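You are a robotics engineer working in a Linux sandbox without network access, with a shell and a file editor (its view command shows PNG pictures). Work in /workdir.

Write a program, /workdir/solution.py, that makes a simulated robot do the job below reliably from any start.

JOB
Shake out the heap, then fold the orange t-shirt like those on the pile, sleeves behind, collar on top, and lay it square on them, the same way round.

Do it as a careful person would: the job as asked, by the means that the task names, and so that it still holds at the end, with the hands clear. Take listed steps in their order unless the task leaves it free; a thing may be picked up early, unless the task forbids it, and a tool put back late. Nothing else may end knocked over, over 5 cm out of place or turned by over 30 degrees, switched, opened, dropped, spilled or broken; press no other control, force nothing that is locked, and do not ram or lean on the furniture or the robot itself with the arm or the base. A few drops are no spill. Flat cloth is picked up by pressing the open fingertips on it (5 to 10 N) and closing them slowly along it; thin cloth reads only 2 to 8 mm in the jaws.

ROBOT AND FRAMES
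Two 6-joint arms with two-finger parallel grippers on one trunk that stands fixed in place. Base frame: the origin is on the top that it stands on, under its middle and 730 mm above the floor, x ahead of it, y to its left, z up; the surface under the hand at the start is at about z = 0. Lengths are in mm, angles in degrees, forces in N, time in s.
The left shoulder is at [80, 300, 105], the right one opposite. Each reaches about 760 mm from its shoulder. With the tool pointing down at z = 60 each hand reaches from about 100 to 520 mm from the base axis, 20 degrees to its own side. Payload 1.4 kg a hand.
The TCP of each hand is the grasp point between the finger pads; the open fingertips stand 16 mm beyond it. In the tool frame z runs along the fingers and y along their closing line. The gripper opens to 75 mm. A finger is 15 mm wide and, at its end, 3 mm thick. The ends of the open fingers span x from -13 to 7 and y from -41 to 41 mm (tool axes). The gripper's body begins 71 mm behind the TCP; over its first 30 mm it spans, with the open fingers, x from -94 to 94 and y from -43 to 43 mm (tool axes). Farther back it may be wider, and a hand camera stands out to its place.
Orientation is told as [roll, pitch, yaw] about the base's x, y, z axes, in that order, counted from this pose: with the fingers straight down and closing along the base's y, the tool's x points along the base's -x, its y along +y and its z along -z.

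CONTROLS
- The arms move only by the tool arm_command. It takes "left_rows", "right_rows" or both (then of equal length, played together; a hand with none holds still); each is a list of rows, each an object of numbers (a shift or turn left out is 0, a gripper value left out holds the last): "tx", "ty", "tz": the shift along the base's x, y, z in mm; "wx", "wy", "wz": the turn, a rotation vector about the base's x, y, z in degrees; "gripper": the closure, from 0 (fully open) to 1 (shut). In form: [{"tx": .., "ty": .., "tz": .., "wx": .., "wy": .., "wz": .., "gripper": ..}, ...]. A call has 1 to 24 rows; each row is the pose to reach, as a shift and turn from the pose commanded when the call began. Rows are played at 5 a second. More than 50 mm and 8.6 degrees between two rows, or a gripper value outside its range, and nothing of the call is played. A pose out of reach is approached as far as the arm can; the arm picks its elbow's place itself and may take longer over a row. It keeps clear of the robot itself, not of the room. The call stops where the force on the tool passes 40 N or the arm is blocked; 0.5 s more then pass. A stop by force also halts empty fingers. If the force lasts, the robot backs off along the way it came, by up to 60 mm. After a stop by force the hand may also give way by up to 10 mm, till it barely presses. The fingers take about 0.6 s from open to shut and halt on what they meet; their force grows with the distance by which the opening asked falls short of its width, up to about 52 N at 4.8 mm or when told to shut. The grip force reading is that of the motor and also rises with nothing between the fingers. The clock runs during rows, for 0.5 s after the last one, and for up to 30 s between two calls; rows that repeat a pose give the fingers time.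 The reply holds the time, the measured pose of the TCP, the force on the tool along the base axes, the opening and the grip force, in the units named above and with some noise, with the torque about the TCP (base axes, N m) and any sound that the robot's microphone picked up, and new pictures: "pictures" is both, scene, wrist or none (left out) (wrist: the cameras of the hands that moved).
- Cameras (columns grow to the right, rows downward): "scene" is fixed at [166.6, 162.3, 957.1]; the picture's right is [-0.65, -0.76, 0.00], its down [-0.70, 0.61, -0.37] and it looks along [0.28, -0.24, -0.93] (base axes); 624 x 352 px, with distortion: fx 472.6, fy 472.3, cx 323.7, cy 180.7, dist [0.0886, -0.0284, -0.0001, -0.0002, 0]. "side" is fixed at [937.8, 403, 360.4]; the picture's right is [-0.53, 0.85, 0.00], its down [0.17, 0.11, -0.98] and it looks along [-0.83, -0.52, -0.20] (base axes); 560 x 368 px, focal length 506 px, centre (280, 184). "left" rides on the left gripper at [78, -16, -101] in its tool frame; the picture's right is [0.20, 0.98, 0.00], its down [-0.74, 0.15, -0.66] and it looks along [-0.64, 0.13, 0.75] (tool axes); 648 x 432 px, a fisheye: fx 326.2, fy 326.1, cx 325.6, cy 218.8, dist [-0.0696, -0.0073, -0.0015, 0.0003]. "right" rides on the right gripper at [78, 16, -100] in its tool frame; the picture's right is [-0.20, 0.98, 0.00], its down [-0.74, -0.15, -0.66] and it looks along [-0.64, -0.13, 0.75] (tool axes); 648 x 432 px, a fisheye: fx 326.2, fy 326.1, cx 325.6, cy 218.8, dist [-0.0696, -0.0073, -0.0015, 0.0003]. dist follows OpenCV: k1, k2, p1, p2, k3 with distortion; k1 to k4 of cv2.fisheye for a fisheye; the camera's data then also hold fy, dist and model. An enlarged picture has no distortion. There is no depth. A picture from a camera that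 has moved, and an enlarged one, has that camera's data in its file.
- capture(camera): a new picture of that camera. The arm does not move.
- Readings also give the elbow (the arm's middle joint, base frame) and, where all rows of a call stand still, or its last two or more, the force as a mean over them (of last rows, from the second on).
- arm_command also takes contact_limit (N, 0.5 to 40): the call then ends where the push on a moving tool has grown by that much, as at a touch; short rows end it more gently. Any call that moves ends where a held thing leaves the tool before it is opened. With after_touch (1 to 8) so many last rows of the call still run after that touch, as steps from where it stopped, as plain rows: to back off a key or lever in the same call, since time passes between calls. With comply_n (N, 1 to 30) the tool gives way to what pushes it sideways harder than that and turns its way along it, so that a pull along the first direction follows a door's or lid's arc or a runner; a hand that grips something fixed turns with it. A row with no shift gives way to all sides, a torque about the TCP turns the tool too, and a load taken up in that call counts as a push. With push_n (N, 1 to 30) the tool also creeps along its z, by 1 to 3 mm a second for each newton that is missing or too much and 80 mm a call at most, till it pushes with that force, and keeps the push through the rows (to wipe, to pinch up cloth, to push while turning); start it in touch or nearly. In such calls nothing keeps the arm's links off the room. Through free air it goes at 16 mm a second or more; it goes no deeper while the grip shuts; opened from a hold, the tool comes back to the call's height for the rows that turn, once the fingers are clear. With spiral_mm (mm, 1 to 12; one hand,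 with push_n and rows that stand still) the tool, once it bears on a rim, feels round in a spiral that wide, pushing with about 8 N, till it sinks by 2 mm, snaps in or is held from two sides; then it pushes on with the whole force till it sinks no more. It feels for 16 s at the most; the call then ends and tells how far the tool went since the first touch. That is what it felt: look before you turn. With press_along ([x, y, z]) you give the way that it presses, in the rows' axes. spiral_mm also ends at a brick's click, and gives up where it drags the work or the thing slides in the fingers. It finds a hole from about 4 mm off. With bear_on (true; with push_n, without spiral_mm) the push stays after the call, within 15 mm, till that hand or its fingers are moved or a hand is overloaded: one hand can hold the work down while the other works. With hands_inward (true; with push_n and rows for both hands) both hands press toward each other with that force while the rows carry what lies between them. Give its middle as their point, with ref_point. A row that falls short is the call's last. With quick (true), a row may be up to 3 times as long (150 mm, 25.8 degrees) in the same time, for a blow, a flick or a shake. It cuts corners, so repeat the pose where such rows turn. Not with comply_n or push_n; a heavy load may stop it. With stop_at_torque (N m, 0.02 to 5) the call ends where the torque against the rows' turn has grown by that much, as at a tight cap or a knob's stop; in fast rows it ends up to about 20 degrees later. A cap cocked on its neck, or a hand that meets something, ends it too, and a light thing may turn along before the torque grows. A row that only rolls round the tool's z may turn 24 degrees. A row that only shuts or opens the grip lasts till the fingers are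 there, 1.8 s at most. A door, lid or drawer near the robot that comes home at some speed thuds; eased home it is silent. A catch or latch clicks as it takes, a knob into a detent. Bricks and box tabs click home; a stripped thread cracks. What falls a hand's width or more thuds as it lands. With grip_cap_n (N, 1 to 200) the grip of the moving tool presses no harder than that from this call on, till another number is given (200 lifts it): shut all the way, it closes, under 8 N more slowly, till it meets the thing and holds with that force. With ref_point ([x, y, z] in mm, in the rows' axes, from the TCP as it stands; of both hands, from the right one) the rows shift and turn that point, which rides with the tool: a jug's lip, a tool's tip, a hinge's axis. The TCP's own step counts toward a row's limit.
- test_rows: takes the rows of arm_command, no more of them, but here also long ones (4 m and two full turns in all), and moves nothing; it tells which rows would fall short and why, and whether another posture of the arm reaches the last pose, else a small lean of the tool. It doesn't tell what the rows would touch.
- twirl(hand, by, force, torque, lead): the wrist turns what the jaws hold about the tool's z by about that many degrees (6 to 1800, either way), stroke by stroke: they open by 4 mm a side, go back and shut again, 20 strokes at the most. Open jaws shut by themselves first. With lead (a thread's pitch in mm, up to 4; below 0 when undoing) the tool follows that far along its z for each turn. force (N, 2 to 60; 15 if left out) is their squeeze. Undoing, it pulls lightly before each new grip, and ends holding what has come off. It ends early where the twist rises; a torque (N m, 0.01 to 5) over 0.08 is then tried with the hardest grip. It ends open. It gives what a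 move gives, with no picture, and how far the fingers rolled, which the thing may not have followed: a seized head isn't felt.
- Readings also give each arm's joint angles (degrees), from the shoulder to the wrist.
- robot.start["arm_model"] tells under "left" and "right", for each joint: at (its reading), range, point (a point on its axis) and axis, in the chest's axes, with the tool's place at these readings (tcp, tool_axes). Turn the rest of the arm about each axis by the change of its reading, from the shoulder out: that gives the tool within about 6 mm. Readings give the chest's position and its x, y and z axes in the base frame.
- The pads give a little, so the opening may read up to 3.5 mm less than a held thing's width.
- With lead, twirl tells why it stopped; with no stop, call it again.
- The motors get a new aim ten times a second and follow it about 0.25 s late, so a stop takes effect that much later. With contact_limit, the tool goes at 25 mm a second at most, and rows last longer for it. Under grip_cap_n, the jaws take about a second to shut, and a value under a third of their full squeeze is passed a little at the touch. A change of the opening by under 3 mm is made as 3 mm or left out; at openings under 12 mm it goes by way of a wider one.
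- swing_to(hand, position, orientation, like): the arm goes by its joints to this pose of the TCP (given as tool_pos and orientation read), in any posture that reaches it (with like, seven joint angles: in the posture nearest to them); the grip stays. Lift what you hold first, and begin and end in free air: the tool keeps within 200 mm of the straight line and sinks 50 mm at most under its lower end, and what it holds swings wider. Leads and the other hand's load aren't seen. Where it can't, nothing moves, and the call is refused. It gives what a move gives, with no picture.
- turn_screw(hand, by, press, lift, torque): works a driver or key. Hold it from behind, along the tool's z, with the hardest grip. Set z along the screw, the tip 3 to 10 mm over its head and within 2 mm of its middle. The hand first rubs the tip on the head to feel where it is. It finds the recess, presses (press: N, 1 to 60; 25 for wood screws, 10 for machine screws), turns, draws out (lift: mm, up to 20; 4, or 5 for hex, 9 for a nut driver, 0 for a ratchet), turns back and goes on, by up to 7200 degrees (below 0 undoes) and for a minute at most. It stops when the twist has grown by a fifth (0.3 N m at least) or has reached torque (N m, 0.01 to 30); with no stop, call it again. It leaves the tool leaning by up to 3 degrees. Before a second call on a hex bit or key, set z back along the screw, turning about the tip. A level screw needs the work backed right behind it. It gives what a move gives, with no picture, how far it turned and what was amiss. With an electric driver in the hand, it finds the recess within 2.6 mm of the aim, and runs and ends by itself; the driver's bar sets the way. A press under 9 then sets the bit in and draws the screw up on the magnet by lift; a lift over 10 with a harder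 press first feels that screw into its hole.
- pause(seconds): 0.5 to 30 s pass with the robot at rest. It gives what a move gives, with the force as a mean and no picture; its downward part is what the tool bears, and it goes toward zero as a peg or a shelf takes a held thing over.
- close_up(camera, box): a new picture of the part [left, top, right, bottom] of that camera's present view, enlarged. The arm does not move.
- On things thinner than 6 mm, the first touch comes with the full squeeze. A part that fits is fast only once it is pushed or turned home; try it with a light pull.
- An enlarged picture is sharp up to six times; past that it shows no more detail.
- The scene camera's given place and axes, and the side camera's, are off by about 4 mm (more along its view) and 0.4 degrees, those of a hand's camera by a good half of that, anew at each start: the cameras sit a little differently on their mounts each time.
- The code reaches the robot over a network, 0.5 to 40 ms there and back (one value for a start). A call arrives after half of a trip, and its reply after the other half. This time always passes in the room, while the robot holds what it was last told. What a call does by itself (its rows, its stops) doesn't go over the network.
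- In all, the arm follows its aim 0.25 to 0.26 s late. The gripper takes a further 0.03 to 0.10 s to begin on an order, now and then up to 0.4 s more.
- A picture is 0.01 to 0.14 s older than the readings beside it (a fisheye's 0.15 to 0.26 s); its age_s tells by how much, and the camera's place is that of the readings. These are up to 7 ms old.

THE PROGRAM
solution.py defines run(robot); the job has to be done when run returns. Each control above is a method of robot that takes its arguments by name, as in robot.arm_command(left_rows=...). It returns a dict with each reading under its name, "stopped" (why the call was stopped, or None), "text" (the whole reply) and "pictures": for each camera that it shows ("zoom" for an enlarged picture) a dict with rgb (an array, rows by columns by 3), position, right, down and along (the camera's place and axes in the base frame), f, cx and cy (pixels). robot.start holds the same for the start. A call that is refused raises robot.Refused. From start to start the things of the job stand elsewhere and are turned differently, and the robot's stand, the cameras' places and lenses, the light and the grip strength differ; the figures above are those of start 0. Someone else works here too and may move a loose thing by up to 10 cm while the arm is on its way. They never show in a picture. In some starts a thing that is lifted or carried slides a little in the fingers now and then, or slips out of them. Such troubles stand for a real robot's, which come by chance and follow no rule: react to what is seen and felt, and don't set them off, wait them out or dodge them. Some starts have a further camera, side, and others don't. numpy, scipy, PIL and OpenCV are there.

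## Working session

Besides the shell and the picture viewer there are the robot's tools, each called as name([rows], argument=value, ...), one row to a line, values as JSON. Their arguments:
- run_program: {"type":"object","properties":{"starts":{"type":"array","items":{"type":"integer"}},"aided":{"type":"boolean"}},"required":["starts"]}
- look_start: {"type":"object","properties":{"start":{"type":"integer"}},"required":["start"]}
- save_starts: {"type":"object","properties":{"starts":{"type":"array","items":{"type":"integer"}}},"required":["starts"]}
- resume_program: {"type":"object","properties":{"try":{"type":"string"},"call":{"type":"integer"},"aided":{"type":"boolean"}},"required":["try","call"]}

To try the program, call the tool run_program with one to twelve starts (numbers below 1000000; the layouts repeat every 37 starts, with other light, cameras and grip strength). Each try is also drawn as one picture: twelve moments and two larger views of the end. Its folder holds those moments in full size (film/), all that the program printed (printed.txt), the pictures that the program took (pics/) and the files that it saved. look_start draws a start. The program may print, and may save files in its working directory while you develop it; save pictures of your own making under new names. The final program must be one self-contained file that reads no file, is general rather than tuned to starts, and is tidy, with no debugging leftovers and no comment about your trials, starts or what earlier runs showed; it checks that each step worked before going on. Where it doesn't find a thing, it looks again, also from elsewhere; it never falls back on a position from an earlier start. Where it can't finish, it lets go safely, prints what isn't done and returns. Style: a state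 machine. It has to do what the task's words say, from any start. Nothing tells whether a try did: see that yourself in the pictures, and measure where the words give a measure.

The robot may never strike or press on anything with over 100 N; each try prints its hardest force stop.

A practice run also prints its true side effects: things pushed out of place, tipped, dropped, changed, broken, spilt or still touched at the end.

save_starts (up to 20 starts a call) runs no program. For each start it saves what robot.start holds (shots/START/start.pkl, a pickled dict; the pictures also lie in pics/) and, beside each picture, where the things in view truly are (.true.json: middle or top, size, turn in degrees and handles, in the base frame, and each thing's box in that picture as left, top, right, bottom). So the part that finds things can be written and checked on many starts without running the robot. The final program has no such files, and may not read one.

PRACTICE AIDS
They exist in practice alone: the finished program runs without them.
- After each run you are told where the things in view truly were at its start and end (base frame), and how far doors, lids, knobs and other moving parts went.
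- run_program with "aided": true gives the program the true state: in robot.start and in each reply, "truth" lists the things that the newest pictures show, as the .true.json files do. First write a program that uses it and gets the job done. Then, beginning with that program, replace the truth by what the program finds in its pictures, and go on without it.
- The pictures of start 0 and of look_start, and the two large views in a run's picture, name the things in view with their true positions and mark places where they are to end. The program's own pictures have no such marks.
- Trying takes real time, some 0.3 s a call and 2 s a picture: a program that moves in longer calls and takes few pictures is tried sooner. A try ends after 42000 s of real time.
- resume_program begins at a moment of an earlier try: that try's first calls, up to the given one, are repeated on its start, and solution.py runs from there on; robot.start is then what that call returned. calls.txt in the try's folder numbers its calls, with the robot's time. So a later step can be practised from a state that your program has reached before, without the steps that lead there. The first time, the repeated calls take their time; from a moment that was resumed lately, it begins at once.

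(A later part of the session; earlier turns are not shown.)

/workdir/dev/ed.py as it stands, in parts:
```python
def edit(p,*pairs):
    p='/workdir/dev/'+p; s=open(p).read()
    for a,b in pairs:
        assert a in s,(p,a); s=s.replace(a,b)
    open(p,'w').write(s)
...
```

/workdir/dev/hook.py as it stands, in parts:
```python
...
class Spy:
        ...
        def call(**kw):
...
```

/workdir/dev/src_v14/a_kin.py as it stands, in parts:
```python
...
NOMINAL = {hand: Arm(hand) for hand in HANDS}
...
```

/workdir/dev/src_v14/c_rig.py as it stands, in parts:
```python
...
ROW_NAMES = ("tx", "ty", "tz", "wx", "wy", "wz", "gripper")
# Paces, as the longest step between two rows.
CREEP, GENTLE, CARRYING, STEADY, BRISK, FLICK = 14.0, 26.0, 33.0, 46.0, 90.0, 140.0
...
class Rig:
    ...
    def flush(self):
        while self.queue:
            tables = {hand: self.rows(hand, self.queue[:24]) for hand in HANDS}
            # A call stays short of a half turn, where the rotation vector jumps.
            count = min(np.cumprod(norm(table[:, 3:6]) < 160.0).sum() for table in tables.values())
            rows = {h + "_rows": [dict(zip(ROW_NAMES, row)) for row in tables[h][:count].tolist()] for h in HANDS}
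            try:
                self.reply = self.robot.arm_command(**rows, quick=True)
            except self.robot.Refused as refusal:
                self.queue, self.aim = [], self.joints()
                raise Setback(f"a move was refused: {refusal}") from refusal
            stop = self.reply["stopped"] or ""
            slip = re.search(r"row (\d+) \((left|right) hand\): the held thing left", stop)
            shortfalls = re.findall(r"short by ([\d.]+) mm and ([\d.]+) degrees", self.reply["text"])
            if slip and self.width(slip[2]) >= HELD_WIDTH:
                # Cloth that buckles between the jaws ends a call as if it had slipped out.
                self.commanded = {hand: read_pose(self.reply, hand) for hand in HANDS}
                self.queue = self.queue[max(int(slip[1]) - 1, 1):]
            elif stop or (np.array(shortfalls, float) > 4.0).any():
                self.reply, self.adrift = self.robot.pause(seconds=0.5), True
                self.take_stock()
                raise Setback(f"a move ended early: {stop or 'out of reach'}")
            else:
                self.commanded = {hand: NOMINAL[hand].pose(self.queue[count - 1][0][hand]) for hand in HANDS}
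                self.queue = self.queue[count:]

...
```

```bash
cd /workdir; for s in 267 291 294; do echo == $s; grep -n -B4 -A7 "short by" runs/096_start$s/log.txt | cut -c1-260 | head -60; done
```

```text
== 267
333-  #359 t=633.1 (+0.9, 1 rows, real 2949) l [399, -11, 490] F[2, -5, 0] w4.2 r [490, -226, 506] F[-4, 4, -4] w3.8  
334-LAYDOWN span 236 [230, -240, 10] run 450 pull 12 True
335-  #360 t=638.8 (+5.7, 24 rows, real 3000) l [324, -75, 152] F[0, 0, -1] w3.8 r [420, -272, 150] F[-4, 1, -2] w3.5  
336-  #361 t=640.4 (+1.6, 5 rows, real 3015) l [173, -149, 37] F[2, -4, 1] w3.8 r [275, -345, 30] F[1, 2, 2] w3.5  
337:  #362 t=641.7 (+1.3, 10 rows, real 3026) l [173, -151, 37] F[0, 1, 0] w28.0 r [274, -350, 28] F[0, 0, 0] w27.6  ODD ["left hand out of reach, approached as far as the arm can: row 1 (row 1: the arm can't take that pose from this posture; short by 0.0 mm a
338-SETBACK spread_by_tips the shirt clings to a finger
339-SETBACK shake_out the shirt clings to a finger
340-  #363 t=643.4 (+1.7, 5 rows, real 3043) l [165, -142, 27] F[0, 2, 0] w1.8 r [272, -346, 23] F[0, 0, 5] w3.8 STOPPED stopped in row 5 (right hand): the force on the tool passed its limit at 61 N (the readings are from after the stop); the commanded pose is
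341-  #365 t=647.4 (+3.0, 10 rows, real 3072) l [166, -142, 161] F[1, 1, -1] w0.0 r [271, -346, 147] F[0, 0, 0] w0.0  
342-  #366 t=649.9 (+2.5, 10 rows, real 3074) l [184, 501, 342] F[1, 0, 0] w0.0 r [182, -506, 332] F[1, -1, 1] w0.0  
343-  #369 t=654.1 (+2.6, 10 rows, real 3077) l [521, 94, 343] F[0, 1, -1] w0.0 r [178, -504, 342] F[-1, 1, 0] w0.0  
344-  #371 t=656.7 (+2.6, 10 rows, real 3079) l [179, 504, 344] F[1, 0, 0] w0.0 r [326, -309, 271] F[0, 0, 0] w0.0  
== 291
58-  #94 t=110.8 (+0.8, 1 rows, real 330) l [473, 208, 510] F[-2, -4, -3] w7.9 r [430, -82, 486] F[1, 5, 3] w4.0  
59-LAYDOWN span 286 [210, 120, 10] run 450 pull -0 True
60-  #95 t=116.6 (+5.8, 24 rows, real 425) l [385, 223, 136] F[1, -1, 0] w7.3 r [326, -46, 134] F[0, 0, -1] w4.0  
61-  #96 t=118.1 (+1.5, 5 rows, real 449) l [256, 250, 39] F[2, -1, 4] w7.3 r [186, -15, 32] F[1, 1, 2] w4.0  
62:  #97 t=119.5 (+1.4, 8 rows, real 470) l [258, 248, 41] F[-1, -1, 0] w31.4 r [184, -20, 32] F[0, 1, 1] w28.1  ODD ["left hand out of reach, approached as far as the arm can: row 1 (row 1: the arm can't take that pose from this posture; short by 0.0 mm and 4
63-SETBACK spread_by_tips the shirt clings to a finger
64-SETBACK shake_out the shirt clings to a finger
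65-  #98 t=121.1 (+1.6, 4 rows, real 497) l [303, 226, 28] F[2, 1, 4] w7.9 r [183, -23, 25] F[0, 0, 3] w3.6 STOPPED stopped in row 4 (left hand): the force on the tool passed its limit at 44 N (the readings are from after the stop); the commanded pose is now t
66-  #100 t=125.7 (+3.6, 12 rows, real 547) l [292, 231, 148] F[0, 0, 0] w0.0 r [183, -23, 146] F[0, 0, 1] w0.0  
67-  #101 t=128.4 (+2.7, 11 rows, real 548) l [195, 497, 314] F[0, -1, -2] w0.0 r [220, -486, 316] F[2, -1, 2] w0.0  
68-  #102 t=129.2 (+0.8, 1 rows, real 549) l [169, 510, 330] F[0, -1, -2] w0.0 r [177, -504, 333] F[0, 0, -1] w0.0  
69-  #105 t=133.7 (+2.9, 11 rows, real 552) l [383, 213, 295] F[0, -1, 1] w0.0 r [177, -504, 342] F[0, -1, -1] w0.0  
== 294
274-  #301 t=522.2 (+3.5, 12 rows, real 2463) l [258, -197, 21] F[0, -3, 6] w8.0 r [264, -298, 23] F[1, 3, 7] w9.4  
275-  #302 t=522.9 (+0.7, 1 rows, real 2476) l [257, -198, 28] F[-1, -2, 1] w8.0 r [264, -298, 25] F[-1, 3, 3] w9.4  
276-  #303 t=528.2 (+5.3, 24 rows, real 2567) l [250, 183, 149] F[1, -4, 1] w7.7 r [282, 100, 168] F[-2, 2, -1] w9.4  
277-  #304 t=530.5 (+2.3, 9 rows, real 2606) l [296, 202, 77] F[1, -3, 1] w7.7 r [330, 122, 96] F[-4, 0, -1] w9.4  
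278:  #305 t=531.9 (+1.4, 8 rows, real 2627) l [291, 212, 69] F[0, -1, 0] w31.8 r [328, 124, 94] F[0, 0, -1] w33.2  ODD ["right hand out of reach, approached as far as the arm can: row 1 (row 1: the arm can't take that pose from this posture; short by 0.0 mm a
279-SETBACK stack the shirt clings to a finger
280-  #306 t=533.6 (+1.7, 5 rows, real 2654) l [318, 201, 55] F[-8, 3, 18] w7.3 r [336, 122, 79] F[-1, -1, 13] w8.8  
281-  #307 t=536.7 (+3.1, 8 rows, real 2699) l [288, 214, 80] F[1, 0, 0] w3.5 r [336, 106, 100] F[0, 0, 0] w3.8  
282-  #308 t=541.6 (+4.9, 16 rows, real 2717) l [288, 216, 193] F[0, 1, -1] w0.0 r [332, 101, 214] F[0, 0, -1] w0.0  
283-  #309 t=544.0 (+2.4, 9 rows, real 2718) l [188, 477, 278] F[0, 0, 1] w0.0 r [168, -473, 287] F[0, 1, 0] w0.0  
284-  #310 t=546.6 (+2.6, 10 rows, real 2720) l [431, 228, 298] F[-1, 1, -3] w0.0 r [167, -474, 286] F[0, -1, 0] w0.0  
285-  #311 t=548.1 (+1.5, 5 rows, real 2721) l [415, 62, 299] F[-1, 0, -1] w0.0 r [167, -474, 286] F[1, 0, 0] w0.0  
```

```bash
cd /workdir; grep -H "short by" runs/*_start*/log.txt runs/*_start*/printed.txt 2>/dev/null | sed 's/ l \[.*ODD/ ODD/' | sed 's/approached as far as the arm can//' | cut -c1-300 | awk 'NR%1==0' | tail -70; grep -h -o ".\{0,120\}joints allow.\{0,100\}" runs/*_start*/log.txt runs/*_start*/printed.txt 2>/dev/null | sed 's/[0-9.]\+/N/g' | sort | uniq -c | sort -rn | head -5 | cut -c1-400
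```

```text
runs/019_start14/log.txt:  #353 t=512.9 (+1.5, 12 rows, real 1087) ODD ['right hand out of reach, : row 1 (row 1: the arm would meet the other arm; short by 16.0 mm and 5.0 degrees)', 'stops so far: 9']
runs/019_start14/log.txt:  #368 t=534.8 (+2.9, 23 rows, real 1108) ODD ['left hand out of reach, : row 9 (row 9: the arm would meet the other arm; short by 7.0 mm and 1.0 degrees)', 'stops so far: 10']
runs/019_start14/log.txt:  #392 t=573.1 (+2.9, 23 rows, real 1160) ODD ['left hand out of reach, : row 9 (row 9: the arm would meet the other arm; short by 9.0 mm and 1.0 degrees)', 'stops so far: 12']
runs/019_start14/log.txt:  #393 t=576.5 (+3.4, 12 rows, real 1174) ODD ['left hand out of reach, : row 11 (row 11: the arm would meet the other arm; short by 20.0 mm and 3.0 degrees)', 'right hand out of reach, approached as far as the arm can: row 11 (row 11: the arm would meet the other arm; short
runs/019_start14/log.txt:  #400 t=585.9 (+2.9, 23 rows, real 1184) ODD ['left hand out of reach, : row 9 (row 9: the arm would meet the other arm; short by 12.0 mm and 1.0 degrees)', 'stops so far: 12']
runs/019_start14/log.txt:  #401 t=587.5 (+1.6, 13 rows, real 1186) ODD ['left hand out of reach, : row 1 (row 1: the arm would meet the other arm; short by 9.0 mm and 4.0 degrees)', 'right hand out of reach, approached as far as the arm can: row 1 (row 1: the arm would meet the other arm; short by 7
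runs/019_start14/log.txt:  #408 t=596.9 (+3.0, 23 rows, real 1195) ODD ['left hand out of reach, : row 9 (row 9: the arm would meet the other arm; short by 11.0 mm and 1.0 degrees)', 'stops so far: 12']
runs/019_start14/log.txt:  #409 t=598.3 (+1.4, 10 rows, real 1197) ODD ['right hand out of reach, : row 1 (row 1: the arm would meet the other arm; short by 16.0 mm and 5.0 degrees)', 'stops so far: 12']
runs/019_start7/log.txt:  #105 t=149.4 (+1.8, 8 rows, real 689) ODD ["right hand out of reach, : row 1 (row 1: the arm can't take that pose from this posture; short by 0.0 mm and 3.0 degrees)"]
runs/019_start7/log.txt:  #187 t=341.7 (+2.3, 14 rows, real 2041) ODD ["right hand out of reach, : row 9 (row 9: the arm would meet the robot's body; short by 4.0 mm and 1.0 degrees)"]
runs/019_start8/log.txt:  #90 t=105.0 (+1.8, 13 rows, real 243) ODD ['left hand out of reach, : row 6 (row 6: the arm would meet the other arm; short by 60.0 mm and 8.0 degrees)']
runs/021_start31/log.txt:  #8 t=373.7 (+5.8, 24 rows, real 25) ODD ["left hand out of reach, : row 23 (row 23: the arm would meet the robot's body; short by 17.0 mm and 3.0 degrees)"]
runs/022_start31/log.txt:0.2 {'stopped': None, 'text': 'left hand would fall short: row 12, 13 (row 12: the arm would meet the other arm; short by 10.0 mm and 2.0 degrees; another posture of the arm reaches the last pose)\nright hand would fall short: row 12, 13 (row 12: the arm would meet the other
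runs/022_start31/log.txt:0.4 {'stopped': None, 'text': 'left hand would fall short: row 1, 3 (row 1: the arm would meet the other arm; short by 200.0 mm and 37.0 degrees; another posture of the arm reaches the last pose)\nright hand would fall short: row 1, 3 (row 1: the arm would meet the other arm
runs/022_start31/log.txt:0.1 {'stopped': None, 'text': "left hand would fall short: row 23, 24 (row 23: the arm would meet the robot's body; short by 16.0 mm and 3.0 degrees; no clear posture reaches the last pose from here; it does with the tool turned by [10.0, 28.0, 0.0] degrees about the base ax
runs/022_start31/log.txt:0.5 {'stopped': None, 'text': "left hand would fall short: row 1, 2, 3, 4 (row 1: the arm would meet the robot's body; short by 130.0 mm and 26.0 degrees; another posture of the arm reaches the last pose)", 'left hand would fall short': "row 1, 2, 3, 4 (row 1: the arm would 
runs/022_start31/log.txt:0.1 {'stopped': None, 'text': "left hand would fall short: row 19, 20, 21, 22, 23, 24 (row 19: the arm would meet the robot's body; short by 16.0 mm and 2.0 degrees; no clear posture reaches the last pose from here)", 'left hand would fall short': "row 19, 20, 21, 22, 23, 24
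runs/022_start31/log.txt:0.2 {'stopped': None, 'text': "left hand would fall short: row 1, 2, 3, 4 (row 1: the arm would meet the robot's body; short by 90.0 mm and 11.0 degrees; another posture of the arm reaches the last pose)", 'left hand would fall short': "row 1, 2, 3, 4 (row 1: the arm would m
runs/026_start16/log.txt:  #90 t=103.5 (+1.4, 13 rows, real 402) ODD ['left hand out of reach, : row 4 (row 4: the arm would meet the other arm; short by 11.0 mm and 1.0 degrees)']
runs/026_start16/log.txt:  #91 t=106.9 (+3.4, 11 rows, real 489) ODD ['left hand out of reach, : row 11 (row 11: the arm would meet the other arm; short by 5.0 mm and 0.0 degrees)']
runs/032_start0/log.txt:  #287 t=506.1 (+3.0, 20 rows, real 3619) ODD ['right hand out of reach, : row 6 (row 6: joint 4 at its end (1 is at the shoulder); short by 54.0 mm and 11.0 degrees)']
runs/032_start11/log.txt:  #87 t=101.0 (+5.1, 24 rows, real 126) ODD ['left hand out of reach, : row 14 (row 14: the arm would meet the other arm; short by 12.0 mm and 1.0 degrees)']
runs/032_start11/log.txt:  #88 t=104.0 (+3.0, 11 rows, real 176) ODD ['left hand out of reach, : row 9 (row 9: the arm would meet the other arm; short by 13.0 mm and 0.0 degrees)']
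runs/032_start11/log.txt:  #379 t=665.5 (+3.5, 24 rows, real 4508) ODD ['left hand out of reach, : row 6 (row 6: joint 4 at its end (1 is at the shoulder); short by 58.0 mm and 12.0 degrees)']
runs/032_start11/log.txt:  #494 t=890.9 (+3.9, 23 rows, real 5815) ODD ["left hand out of reach, : row 17 (row 17: the arm would meet the robot's body; short by 5.0 mm and 1.0 degrees)"]
runs/032_start11/log.txt:  #506 t=918.6 (+3.7, 24 rows, real 5920) ODD ["left hand out of reach, : row 16 (row 16: the arm would meet the robot's body; short by 15.0 mm and 3.0 degrees)"]
runs/032_start11/log.txt:  #518 t=945.7 (+0.7, 11 rows, real 6030) ODD ["left hand out of reach, : row 1 (row 1: the arm would meet the robot's body; short by 6.0 mm and 1.0 degrees)"]
runs/032_start15/log.txt:  #244 t=396.6 (+1.3, 19 rows, real 2909) ODD ['right hand out of reach, : row 3 (row 3: joint 4 at its end (1 is at the shoulder); short by 11.0 mm and 14.0 degrees)', 'stops so far: 1, the hardest at 44 N']
runs/032_start18/log.txt:  #388 t=716.3 (+3.8, 24 rows, real 5568) ODD ['left hand out of reach, : row 12 (row 12: the arm would meet the other arm; short by 5.0 mm and 0.0 degrees)']
runs/032_start18/log.txt:  #389 t=718.5 (+2.2, 11 rows, real 5570) ODD ['left hand out of reach, : row 1 (row 1: the arm would meet the other arm; short by 10.0 mm and 6.0 degrees)']
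runs/032_start22/log.txt:  #89 t=101.3 (+1.5, 12 rows, real 372) ODD ['left hand out of reach, : row 5 (row 5: the arm would meet the other arm; short by 49.0 mm and 6.0 degrees)']
runs/032_start22/log.txt:  #419 t=755.9 (+2.1, 24 rows, real 5472) ODD ["right hand out of reach, : row 2 (row 2: the arm can't take that pose from this posture; short by 6.0 mm and 0.0 degrees)"]
runs/032_start22/log.txt:  #523 t=977.6 (+1.4, 16 rows, real 7006) ODD ['right hand out of reach, : row 4 (row 4: the arm would meet the other arm; short by 23.0 mm and 5.0 degrees)']
runs/032_start22/log.txt:  #549 t=1033.6 (+3.1, 20 rows, real 7353) ODD ["left hand out of reach, : row 13 (row 13: the arm would meet the robot's body; short by 4.0 mm and 1.0 degrees)"]
runs/032_start25/log.txt:  #356 t=662.8 (+3.0, 16 rows, real 5318) ODD ['left hand out of reach, : row 10 (row 10: joint 4 at its end (1 is at the shoulder); short by 31.0 mm and 9.0 degrees)']
runs/032_start25/log.txt:  #360 t=669.9 (+2.9, 16 rows, real 5323) ODD ["left hand out of reach, : row 10 (row 10: the arm can't take that pose from this posture; short by 43.0 mm and 14.0 degrees)"]
runs/032_start25/log.txt:  #364 t=676.4 (+2.4, 18 rows, real 5329) ODD ["left hand out of reach, : row 9 (row 9: the arm can't take that pose from this posture; short by 29.0 mm and 10.0 degrees)"]
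runs/032_start25/log.txt:  #368 t=682.9 (+2.6, 18 rows, real 5335) ODD ['left hand out of reach, : row 9 (row 9: joint 4 at its end (1 is at the shoulder); short by 10.0 mm and 3.0 degrees)']
runs/032_start25/log.txt:  #507 t=972.4 (+3.5, 24 rows, real 7151) ODD ['left hand out of reach, : row 9 (row 9: the arm would meet the other arm; short by 4.0 mm and 0.0 degrees)']
runs/032_start25/log.txt:  #508 t=975.2 (+2.8, 9 rows, real 7153) ODD ['right hand out of reach, : row 9 (row 9: the arm would meet the other arm; short by 19.0 mm and 0.0 degrees)']
runs/032_start25/log.txt:  #515 t=984.6 (+2.9, 24 rows, real 7163) ODD ['left hand out of reach, : row 8 (row 8: the arm would meet the other arm; short by 3.0 mm and 0.0 degrees)']
runs/032_start25/log.txt:  #516 t=988.1 (+3.5, 9 rows, real 7173) ODD ['left hand out of reach, : row 9 (row 9: the arm would meet the other arm; short by 10.0 mm and 0.0 degrees)']
runs/032_start25/log.txt:  #524 t=1001.6 (+3.2, 24 rows, real 7185) ODD ['left hand out of reach, : row 10 (row 10: the arm would meet the other arm; short by 32.0 mm and 4.0 degrees)']
runs/032_start35/log.txt:  #264 t=460.5 (+2.3, 12 rows, real 3409) ODD ['right hand out of reach, : row 7 (row 7: joint 4 at its end (1 is at the shoulder); short by 12.0 mm and 3.0 degrees)']
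runs/034_start0/log.txt:  #1 t=0.8 (+0.8, 4 rows, real 1) ODD ['left hand out of reach, : row 1 (row 1: joint 4 at its end (1 is at the shoulder); short by 66.0 mm and 0.0 degrees)']
runs/034_start0/log.txt:  #2 t=1.5 (+0.7, 5 rows, real 1) ODD ['left hand out of reach, : row 1 (row 1: joint 4 at its end (1 is at the shoulder); short by 95.0 mm and 0.0 degrees)']
runs/034_start0/log.txt:  #3 t=2.6 (+1.1, 6 rows, real 2) ODD ['left hand out of reach, : row 3 (row 3: joint 4 at its end (1 is at the shoulder); short by 62.0 mm and 0.0 degrees)']
runs/035_start0/log.txt:  #5 t=6.7 (+3.6, 16 rows, real 14) ODD ['left hand out of reach, : row 15 (row 15: the arm would meet the other arm; short by 13.0 mm and 2.0 degrees)', 'right hand out of reach, approached as far as the arm can: row 15 (row 15: the arm would meet the other arm; short by 9.0
runs/035_start1/log.txt:  #5 t=6.7 (+3.6, 16 rows, real 5) ODD ['left hand out of reach, : row 15 (row 15: the arm would meet the other arm; short by 14.0 mm and 2.0 degrees)', 'right hand out of reach, approached as far as the arm can: row 15 (row 15: the arm would meet the other arm; short by 11.0
runs/036_start11/log.txt:a move ended early: out of reach ['left hand out of reach, : row 1 (row 1: the arm would meet the other arm; short by 39.0 mm and 7.0 degrees)'] [[149, 118, 147, 112, 9]]
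runs/036_start13/log.txt:a move ended early: out of reach ['right hand out of reach, : row 1 (row 1: the arm would meet the other arm; short by 23.0 mm and 7.0 degrees)'] [[102, 148, 48, 143, 2]]
runs/036_start5/log.txt:a move ended early: out of reach ['right hand out of reach, : row 2 (row 2: the arm would meet the other arm; short by 35.0 mm and 7.0 degrees)'] [[206, 313, 117, 87, 4]]
runs/037_start10/log.txt:  #228 t=363.3 (+1.4, 9 rows, real 2129) ODD ["right hand out of reach, : row 1 (row 1: the arm can't take that pose from this posture; short by 0.0 mm and 3.0 degrees)"]
runs/037_start22/log.txt:  #390 t=718.8 (+3.7, 22 rows, real 4267) ODD ["left hand out of reach, : row 16 (row 16: the arm would meet the robot's body; short by 4.0 mm and 1.0 degrees)"]
runs/037_start22/log.txt:  #403 t=744.1 (+0.9, 9 rows, real 4327) ODD ["left hand out of reach, : row 2 (row 2: the arm would meet the robot's body; short by 4.0 mm and 1.0 degrees)"]
runs/037_start8/log.txt:  #388 t=659.4 (+1.8, 7 rows, real 3820) ODD ["left hand out of reach, : row 1 (row 1: the arm can't take that pose from this posture; short by 0.0 mm and 3.0 degrees)"]
runs/066_start81/log.txt:  #346 t=644.8 (+1.4, 7 rows, real 3359) ODD ["right hand out of reach, : row 1 (row 1: the arm can't take that pose from this posture; short by 0.0 mm and 3.0 degrees)"]
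runs/089_start210/log.txt:  #249 t=426.7 (+2.0, 20 rows, real 3568) ODD ["left hand out of reach, : row 5 (row 5: the arm would meet the robot's body; short by 15.0 mm and 3.0 degrees)"]
runs/089_start210/log.txt:  #253 t=434.4 (+1.5, 18 rows, real 3626) ODD ["left hand out of reach, : row 1 (row 1: the arm would meet the robot's body; short by 3.0 mm and 1.0 degrees)"]
runs/089_start215/log.txt:  #282 t=496.0 (+0.9, 22 rows, real 4481) ODD ["right hand out of reach, : row 2 (row 2: the arm would meet the robot's body; short by 33.0 mm and 3.0 degrees)"]
runs/089_start215/log.txt:  #284 t=498.4 (+1.4, 18 rows, real 4484) ODD ["right hand out of reach, : row 1 (row 1: the arm would meet the robot's body; short by 3.0 mm and 1.0 degrees)"]
runs/089_start215/log.txt:  #285 t=500.0 (+1.6, 11 rows, real 4485) ODD ["right hand out of reach, : row 4 (row 4: the arm would meet the robot's body; short by 6.0 mm and 3.0 degrees)", "stopped in row 4 (right hand): the arm was blocked (arm near the robot's body); the commanded pose is now the me
runs/096_start267/log.txt:  #362 t=641.7 (+1.3, 10 rows, real 3026) ODD ["left hand out of reach, : row 1 (row 1: the arm can't take that pose from this posture; short by 0.0 mm and 4.0 degrees)"]
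runs/096_start291/log.txt:  #97 t=119.5 (+1.4, 8 rows, real 470) ODD ["left hand out of reach, : row 1 (row 1: the arm can't take that pose from this posture; short by 0.0 mm and 4.0 degrees)"]
runs/096_start294/log.txt:  #305 t=531.9 (+1.4, 8 rows, real 2627) ODD ["right hand out of reach, : row 1 (row 1: the arm can't take that pose from this posture; short by 0.0 mm and 4.0 degrees)"]
runs/003_start0/printed.txt:right hand out of reach, : row 1 (row 1: joint 4 at its end (1 is at the shoulder); short by 8.0 mm and 0.0 degrees)
runs/003_start0/printed.txt:right hand out of reach, : row 3 (row 3: joint 4 at its end (1 is at the shoulder); short by 9.0 mm and 0.0 degrees)
runs/003_start0/printed.txt:right hand out of reach, : row 5 (row 5: joint 4 at its end (1 is at the shoulder); short by 34.0 mm and 0.0 degrees)
runs/003_start0/printed.txt:right hand out of reach, : row 1 (row 1: joint 4 at its end (1 is at the shoulder); short by 25.0 mm and 0.0 degrees)
runs/003_start0/printed.txt:{'stopped': None, 'text': 'right hand would fall short: row 1, 2, 3 (row 1: joint 4 at its end (1 is at the shoulder); short by 99.0 mm and 0.0 degrees; no clear posture reaches the last pose from here)', 'right hand would fall short': 'row 1, 2, 3 (row 1: joint 4 at its 
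      6 right joints allow a turn about the tool's z of: [N, -N]
      1 finger_force', 'right_joint angles', 'right_elbow', 'right hand out of reach, approached as far as the arm can', "right joints allow a turn about the tool's z of", 'chest position', 'chest axes', 'truth', 'pictures']
```

```bash
cd /workdir/dev; cat src/a_kin.py
```

```text
"""Shake out a heaped t-shirt, fold it like those on the pile and lay it on them."""
import copy
import itertools
import re
from contextlib import suppress
from dataclasses import dataclass, replace
from enum import Enum

import cv2
import numpy as np
from scipy import ndimage
from scipy.spatial.transform import Rotation

# Lengths are in mm and angles in degrees throughout.

# ---------------------------------------------------------------- geometry

UP = np.array([0.0, 0.0, 1.0])


def norm(v):
    return np.linalg.norm(v, axis=-1)


def unit(v):
    return v / (norm(v)[..., None] + 1e-9)


def heading(deg):
    return np.stack([np.cos(np.radians(deg)), np.sin(np.radians(deg))], -1)


def angle(v):
    return np.degrees(np.arctan2(v[..., 1], v[..., 0]))


def wrap(deg, period=360.0):
    return (deg + period / 2) % period - period / 2


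def left_of(v):
    return np.stack([-v[..., 1], v[..., 0]], -1)


def at_height(xy, z):
    xy = np.asarray(xy, float)[..., :2]
    return np.concatenate([xy, np.broadcast_to(np.asarray(z, float)[..., None], xy[..., :1].shape)], -1)


def turn(axis, deg):
    """Rotation matrices about the x (0), y (1) or z (2) axis."""
    a = np.radians(deg)
    i, j = (axis + 1) % 3, (axis + 2) % 3
    m = np.zeros(np.shape(a) + (3, 3))
    m[..., axis, axis] = 1.0
    m[..., i, i] = m[..., j, j] = np.cos(a)
    m[..., j, i], m[..., i, j] = np.sin(a), -np.sin(a)
    return m


@dataclass
class Frame:
    """A place and a bearing on the table. Its own coordinates count along the bearing and to the left of it."""
    origin: np.ndarray
    bearing: float

    def place(self, local):
        return self.origin + np.asarray(local, float) @ turn(2, self.bearing)[:2, :2].T

    def ahead(self, distance):
        return Frame(self.place([distance, 0.0]), self.bearing)

    def turned(self, deg):
        return Frame(self.origin, self.bearing + deg)

    def local(self, xy):
        return (np.asarray(xy)[..., :2] - self.origin) @ turn(2, self.bearing)[:2, :2]


# ---------------------------------------------------------------- arm model

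HANDS = ("left", "right")
OTHER = {"left": "right", "right": "left"}
FINGERS_DOWN = np.diag([-1.0, 1.0, -1.0])
UPPER_ARM, FOREARM, WRIST, ELBOW_SET = 264.0, 252.3, 74.0, 13.77
TOOL = np.array([44.0, 0.0, 166.3])
JOINT_LOW = np.array([-144.0, -60.0, 30.0, -84.0, 12.0, -114.0])
JOINT_HIGH = np.array([168.0, 108.0, 148.0, 85.0, 168.0, 114.0])
STIFFNESS = np.array([80.0, 80.0, 80.0, 35.0, 18.0, 18.0]) * 1000.0  # N mm for each radian
MID_RANGE = np.array([0.0, 25.0, 75.0, 80.0, 90.0, 0.0])
# The arm as balls (x, y, z, radius) on its foot, upper arm, forearm, wrist and gripper.
LINK_BALLS = [np.array(balls, float) for balls in (
    [[0, 74, -66, 36], [0, -74, -66, 36], [0, 0, -32, 52]],
    [[-12, 0, 0, 55], [-4, 0, 42, 46], [0, 0, 100, 38], [0, 0, 155, 40], [0, 0, 210, 40], [0, 0, 264, 48]],
    [[-58, 0, 0, 46], [-46, -37, 29, 54], [-55, 0, 60, 46], [-35, 0, 125, 40], [-15, 0, 195, 46], [0, 0, 252, 49]],
    [[-5, 0, 74, 40], [-74, 0, 76, 34], [-78, 0, 45, 27]],
    [[-44, 0, -125, 36], [-44, 0, -75, 32], [-85, 41, -55, 14], [-85, -41, -55, 14], [0, 44, -53, 12],
     [0, -44, -53, 12], [42, -12, -119, 14], [87, -20, -107, 18], [-4, 24, 4, 14], [-4, -24, 4, 14]])]
BALL_RADII = np.vstack(LINK_BALLS)[:, 3]
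UP_TO_ELBOW, FROM_ELBOW, LONG_LINKS, FROM_WRIST = slice(8), slice(8, None), slice(2, 15), slice(15, None)
WRIST_AND_PALM = slice(14, -2)
MAST_BALLS = at_height(np.full((14, 2), [-12.0, 0.0]), np.arange(20.0, 580.0, 40.0))
MAST_RADII = np.where(MAST_BALLS[:, 2] < 130, 52.0, 32.0)


def link_pitches(q):
    return np.radians(np.cumsum(q[..., 1:4], -1) - [0.0, ELBOW_SET, 0.0])


class Arm:
    """Kinematics of one arm. Joint values are always motor readings; poses are where the tool really is."""

    def __init__(self, hand, errors=None):
        self.side = 1.0 if hand == "left" else -1.0
        self.foot = self.base = np.array([60.0, 300.0 * self.side, 105.0])
        self.offsets, self.sags = np.zeros(6), False
        if errors is not None:
            # The joints' offsets turn the tool everywhere, but hardly shift it in the middle of its range.
            self.errors, middle = errors, self.pose(MID_RANGE)[0]
            self.offsets, shift, self.camera_shift, self.camera_turn = np.split(errors, [6, 9, 12])
            self.base, self.sags = self.foot + shift + middle - self.pose(MID_RANGE)[0], True

    def deviation(self, q):
        """What the joints stand off their readings: fixed offsets and the sag under the links' weight."""
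        d = np.zeros(q.shape) + self.offsets
        if self.sags:
            d[..., 1:4] += np.sin(link_pitches(q)) @ [[0.65, 0.0, 0.0], [0.39, 0.35, 0.0], [0.12, 0.11, 0.3]]
        return d

    def chain(self, q):
        """The place and the axes of the upper arm, the forearm, the wrist and the tool."""
        q = np.asarray(q, float)
        j1, j2, j3, j4, j5, j6 = np.moveaxis(q + self.deviation(q), -1, 0)
        yaw = turn(2, -self.side * j1)
        upper, fore, hand = (yaw @ turn(1, a) for a in (j2, j2 + j3 - ELBOW_SET, j2 + j3 + j4))
        shoulder = self.base + 20.0 * yaw[..., 0]
        elbow = shoulder + UPPER_ARM * upper[..., 2]
        wrist = elbow + FOREARM * fore[..., 2]
        axes = hand @ turn(0, -self.side * (j5 - 90.0)) @ turn(2, -self.side * j6)
        return (shoulder, upper), (elbow, fore), (wrist, hand), (wrist + WRIST * hand[..., 2] + axes @ TOOL, axes)

    def pose(self, q):
        return self.chain(q)[-1]

    def balls(self, q):
        links = (self.foot + np.zeros(np.shape(q)[:-1] + (3,)), np.eye(3)), *self.chain(q)
        return np.concatenate([place[..., None, :] + balls[:, :3] * [1.0, self.side, 1.0] @ np.swapaxes(axes, -1, -2)
                               for (place, axes), balls in zip(links, LINK_BALLS)], -2)

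    def joints(self, p, axes):
        """Readings that put the tool at this pose; NaN where it is out of reach."""
        d = p - axes @ TOOL - self.base
        out = at_height(heading(angle(d)), 0.0)
        x, z = axes[..., 0], axes[..., 2]
        pitch = np.arctan2((z * out).sum(-1), z[..., 2]) % (2 * np.pi)
        r = norm(d[..., :2]) - 20.0 - WRIST * np.sin(pitch)
        h = d[..., 2] - WRIST * np.cos(pitch)
        bend = np.arccos(np.clip((r * r + h * h - UPPER_ARM ** 2 - FOREARM ** 2) / (2 * UPPER_ARM * FOREARM), -1, 1))
        j2 = np.arctan2(r, h) - np.arctan2(FOREARM * np.sin(bend), UPPER_ARM + FOREARM * np.cos(bend))
        j3 = bend + np.radians(ELBOW_SET)
        j5 = np.pi / 2 + self.side * np.arcsin(np.clip(np.cross(out, z)[..., 2], -1, 1))
        unrolled = out * np.cos(pitch)[..., None] - UP * np.sin(pitch)[..., None]
        j6 = -self.side * np.arctan2((np.cross(unrolled, x) * z).sum(-1), (unrolled * x).sum(-1))
        real = np.degrees(np.stack([-self.side * np.radians(angle(d)), j2, j3, pitch - j2 - j3, j5, j6], -1))
        q = real - self.deviation(real - self.offsets)
        return np.where(((q > JOINT_LOW) & (q < JOINT_HIGH)).all(-1, keepdims=True), q, np.nan)

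    def pressing(self, q, newtons):
        """The aim with which the soft joints, held up at q, press the tool down with this force."""
        levers = (self.pose(q + np.degrees(1e-3) * np.eye(6))[0] - self.pose(q)[0])[:, 2] / 1e-3
        return q - np.degrees(newtons * levers / STIFFNESS)

    def bearing(self, p):
        return angle(np.asarray(p)[..., :2] - self.base[:2])


def outreach(q):
    """How far the wrist lies out from the first joint's axis. Close to that axis the arm can't be steered."""
    return 20.0 + np.sin(link_pitches(q)) @ [UPPER_ARM, FOREARM, WRIST]


def own_gap(balls):
    """Least distance of a hand from its own foot and upper arm, and of the arm from the robot's mast."""
    hand, upper_arm = balls[..., FROM_WRIST, :], balls[..., UP_TO_ELBOW, :]
    own = ball_gap(hand, BALL_RADII[FROM_WRIST], upper_arm, BALL_RADII[UP_TO_ELBOW])
    mast = norm(balls[..., :2] - [-6.0, 0.0]) - BALL_RADII - np.where(balls[..., 2] < 100, 52.0, 30.0)
    return np.minimum(own, mast.min(-1))


def ball_gap(a, a_radii, b, b_radii):
    squares = (a * a).sum(-1)[..., None] + (b * b).sum(-1)[..., None, :] - 2.0 * a @ np.swapaxes(b, -1, -2)
    return (np.sqrt(np.abs(squares)) - (a_radii[:, None] + b_radii)).min((-1, -2))


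def arms_gap(a, b):
    return ball_gap(a, BALL_RADII, b, BALL_RADII)


NOMINAL = {hand: Arm(hand) for hand in HANDS}


def read_pose(reply, hand):
    axes = Rotation.from_euler("xyz", reply[hand + "_orientation"], degrees=True).as_matrix() @ FINGERS_DOWN
    return np.array(reply[hand + "_tool_pos"], float), axes


def read_joints(reply, hand):
    return np.delete(np.array(reply[hand + "_joint angles"], float), 2)
```

```bash
cd /workdir/dev; diff -r src src_v14 && echo same; cat ed.py; cat > /tmp/e1.py <<'EOF'
from ed import *
edit('src/c_rig.py',
('''            shortfalls = re.findall(r"short by ([\\d.]+) mm and ([\\d.]+) degrees", self.reply["text"])
''','''            shortfalls = np.array(re.findall(SHORTFALL, self.reply["text"]), float).reshape(-1, 3)
'''),
('''            slip = re.search(r"row (\\d+) \\((left|right) hand\\): the held thing left", stop)
''','''            slip = re.search(SLIP, stop)
'''),
('''            elif stop or (np.array(shortfalls, float) > 4.0).any():
''','''            elif stop or (shortfalls[:, 1:] > [2.0, 6.0]).any():
'''),
('''            else:
                self.commanded = {hand: NOMINAL''','''            else:
                # A row that falls a little short is the last of its call.
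                count, self.adrift = int(shortfalls[:, 0].min(initial=count)), self.adrift or len(shortfalls) > 0
                self.commanded = {hand: NOMINAL'''),
('''# Paces, as the longest''','''SLIP = r"row (\\d+) \\((left|right) hand\\): the held thing left"
SHORTFALL = r"\\(row (\\d+): [^;]*; short by ([\\d.]+) mm and ([\\d.]+) degrees"
# Paces, as the longest'''))
EOF
PYTHONPATH=. python3 /tmp/e1.py; diff -r src src_v14
```

```text
same
def edit(p,*pairs):
    p='/workdir/dev/'+p; s=open(p).read()
    for a,b in pairs:
        assert a in s,(p,a); s=s.replace(a,b)
    open(p,'w').write(s)
def cut(p,a,b,new):
    p='/workdir/dev/'+p; s=open(p).read(); i=s.index(a); j=s.index(b,i) if b else len(s); open(p,'w').write(s[:i]+new+s[j:])
def cut(path, a, b, new):
    s = open(path).read(); i = s.index(a); j = s.index(b, i) if b else len(s); open(path, 'w').write(s[:i] + new + s[j:])
diff -r src/c_rig.py src_v14/c_rig.py
15,16d14
< SLIP = r"row (\d+) \((left|right) hand\): the held thing left"
< SHORTFALL = r"\(row (\d+): [^;]*; short by ([\d.]+) mm and ([\d.]+) degrees"
102,103c100,101
<             slip = re.search(SLIP, stop)
<             shortfalls = np.array(re.findall(SHORTFALL, self.reply["text"]), float).reshape(-1, 3)
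---
>             slip = re.search(r"row (\d+) \((left|right) hand\): the held thing left", stop)
>             shortfalls = re.findall(r"short by ([\d.]+) mm and ([\d.]+) degrees", self.reply["text"])
108c106
<             elif stop or (shortfalls[:, 1:] > [2.0, 6.0]).any():
---
>             elif stop or (np.array(shortfalls, float) > 4.0).any():
113,114d110
<                 # A row that falls a little short is the last of its call.
<                 count, self.adrift = int(shortfalls[:, 0].min(initial=count)), self.adrift or len(shortfalls) > 0
```

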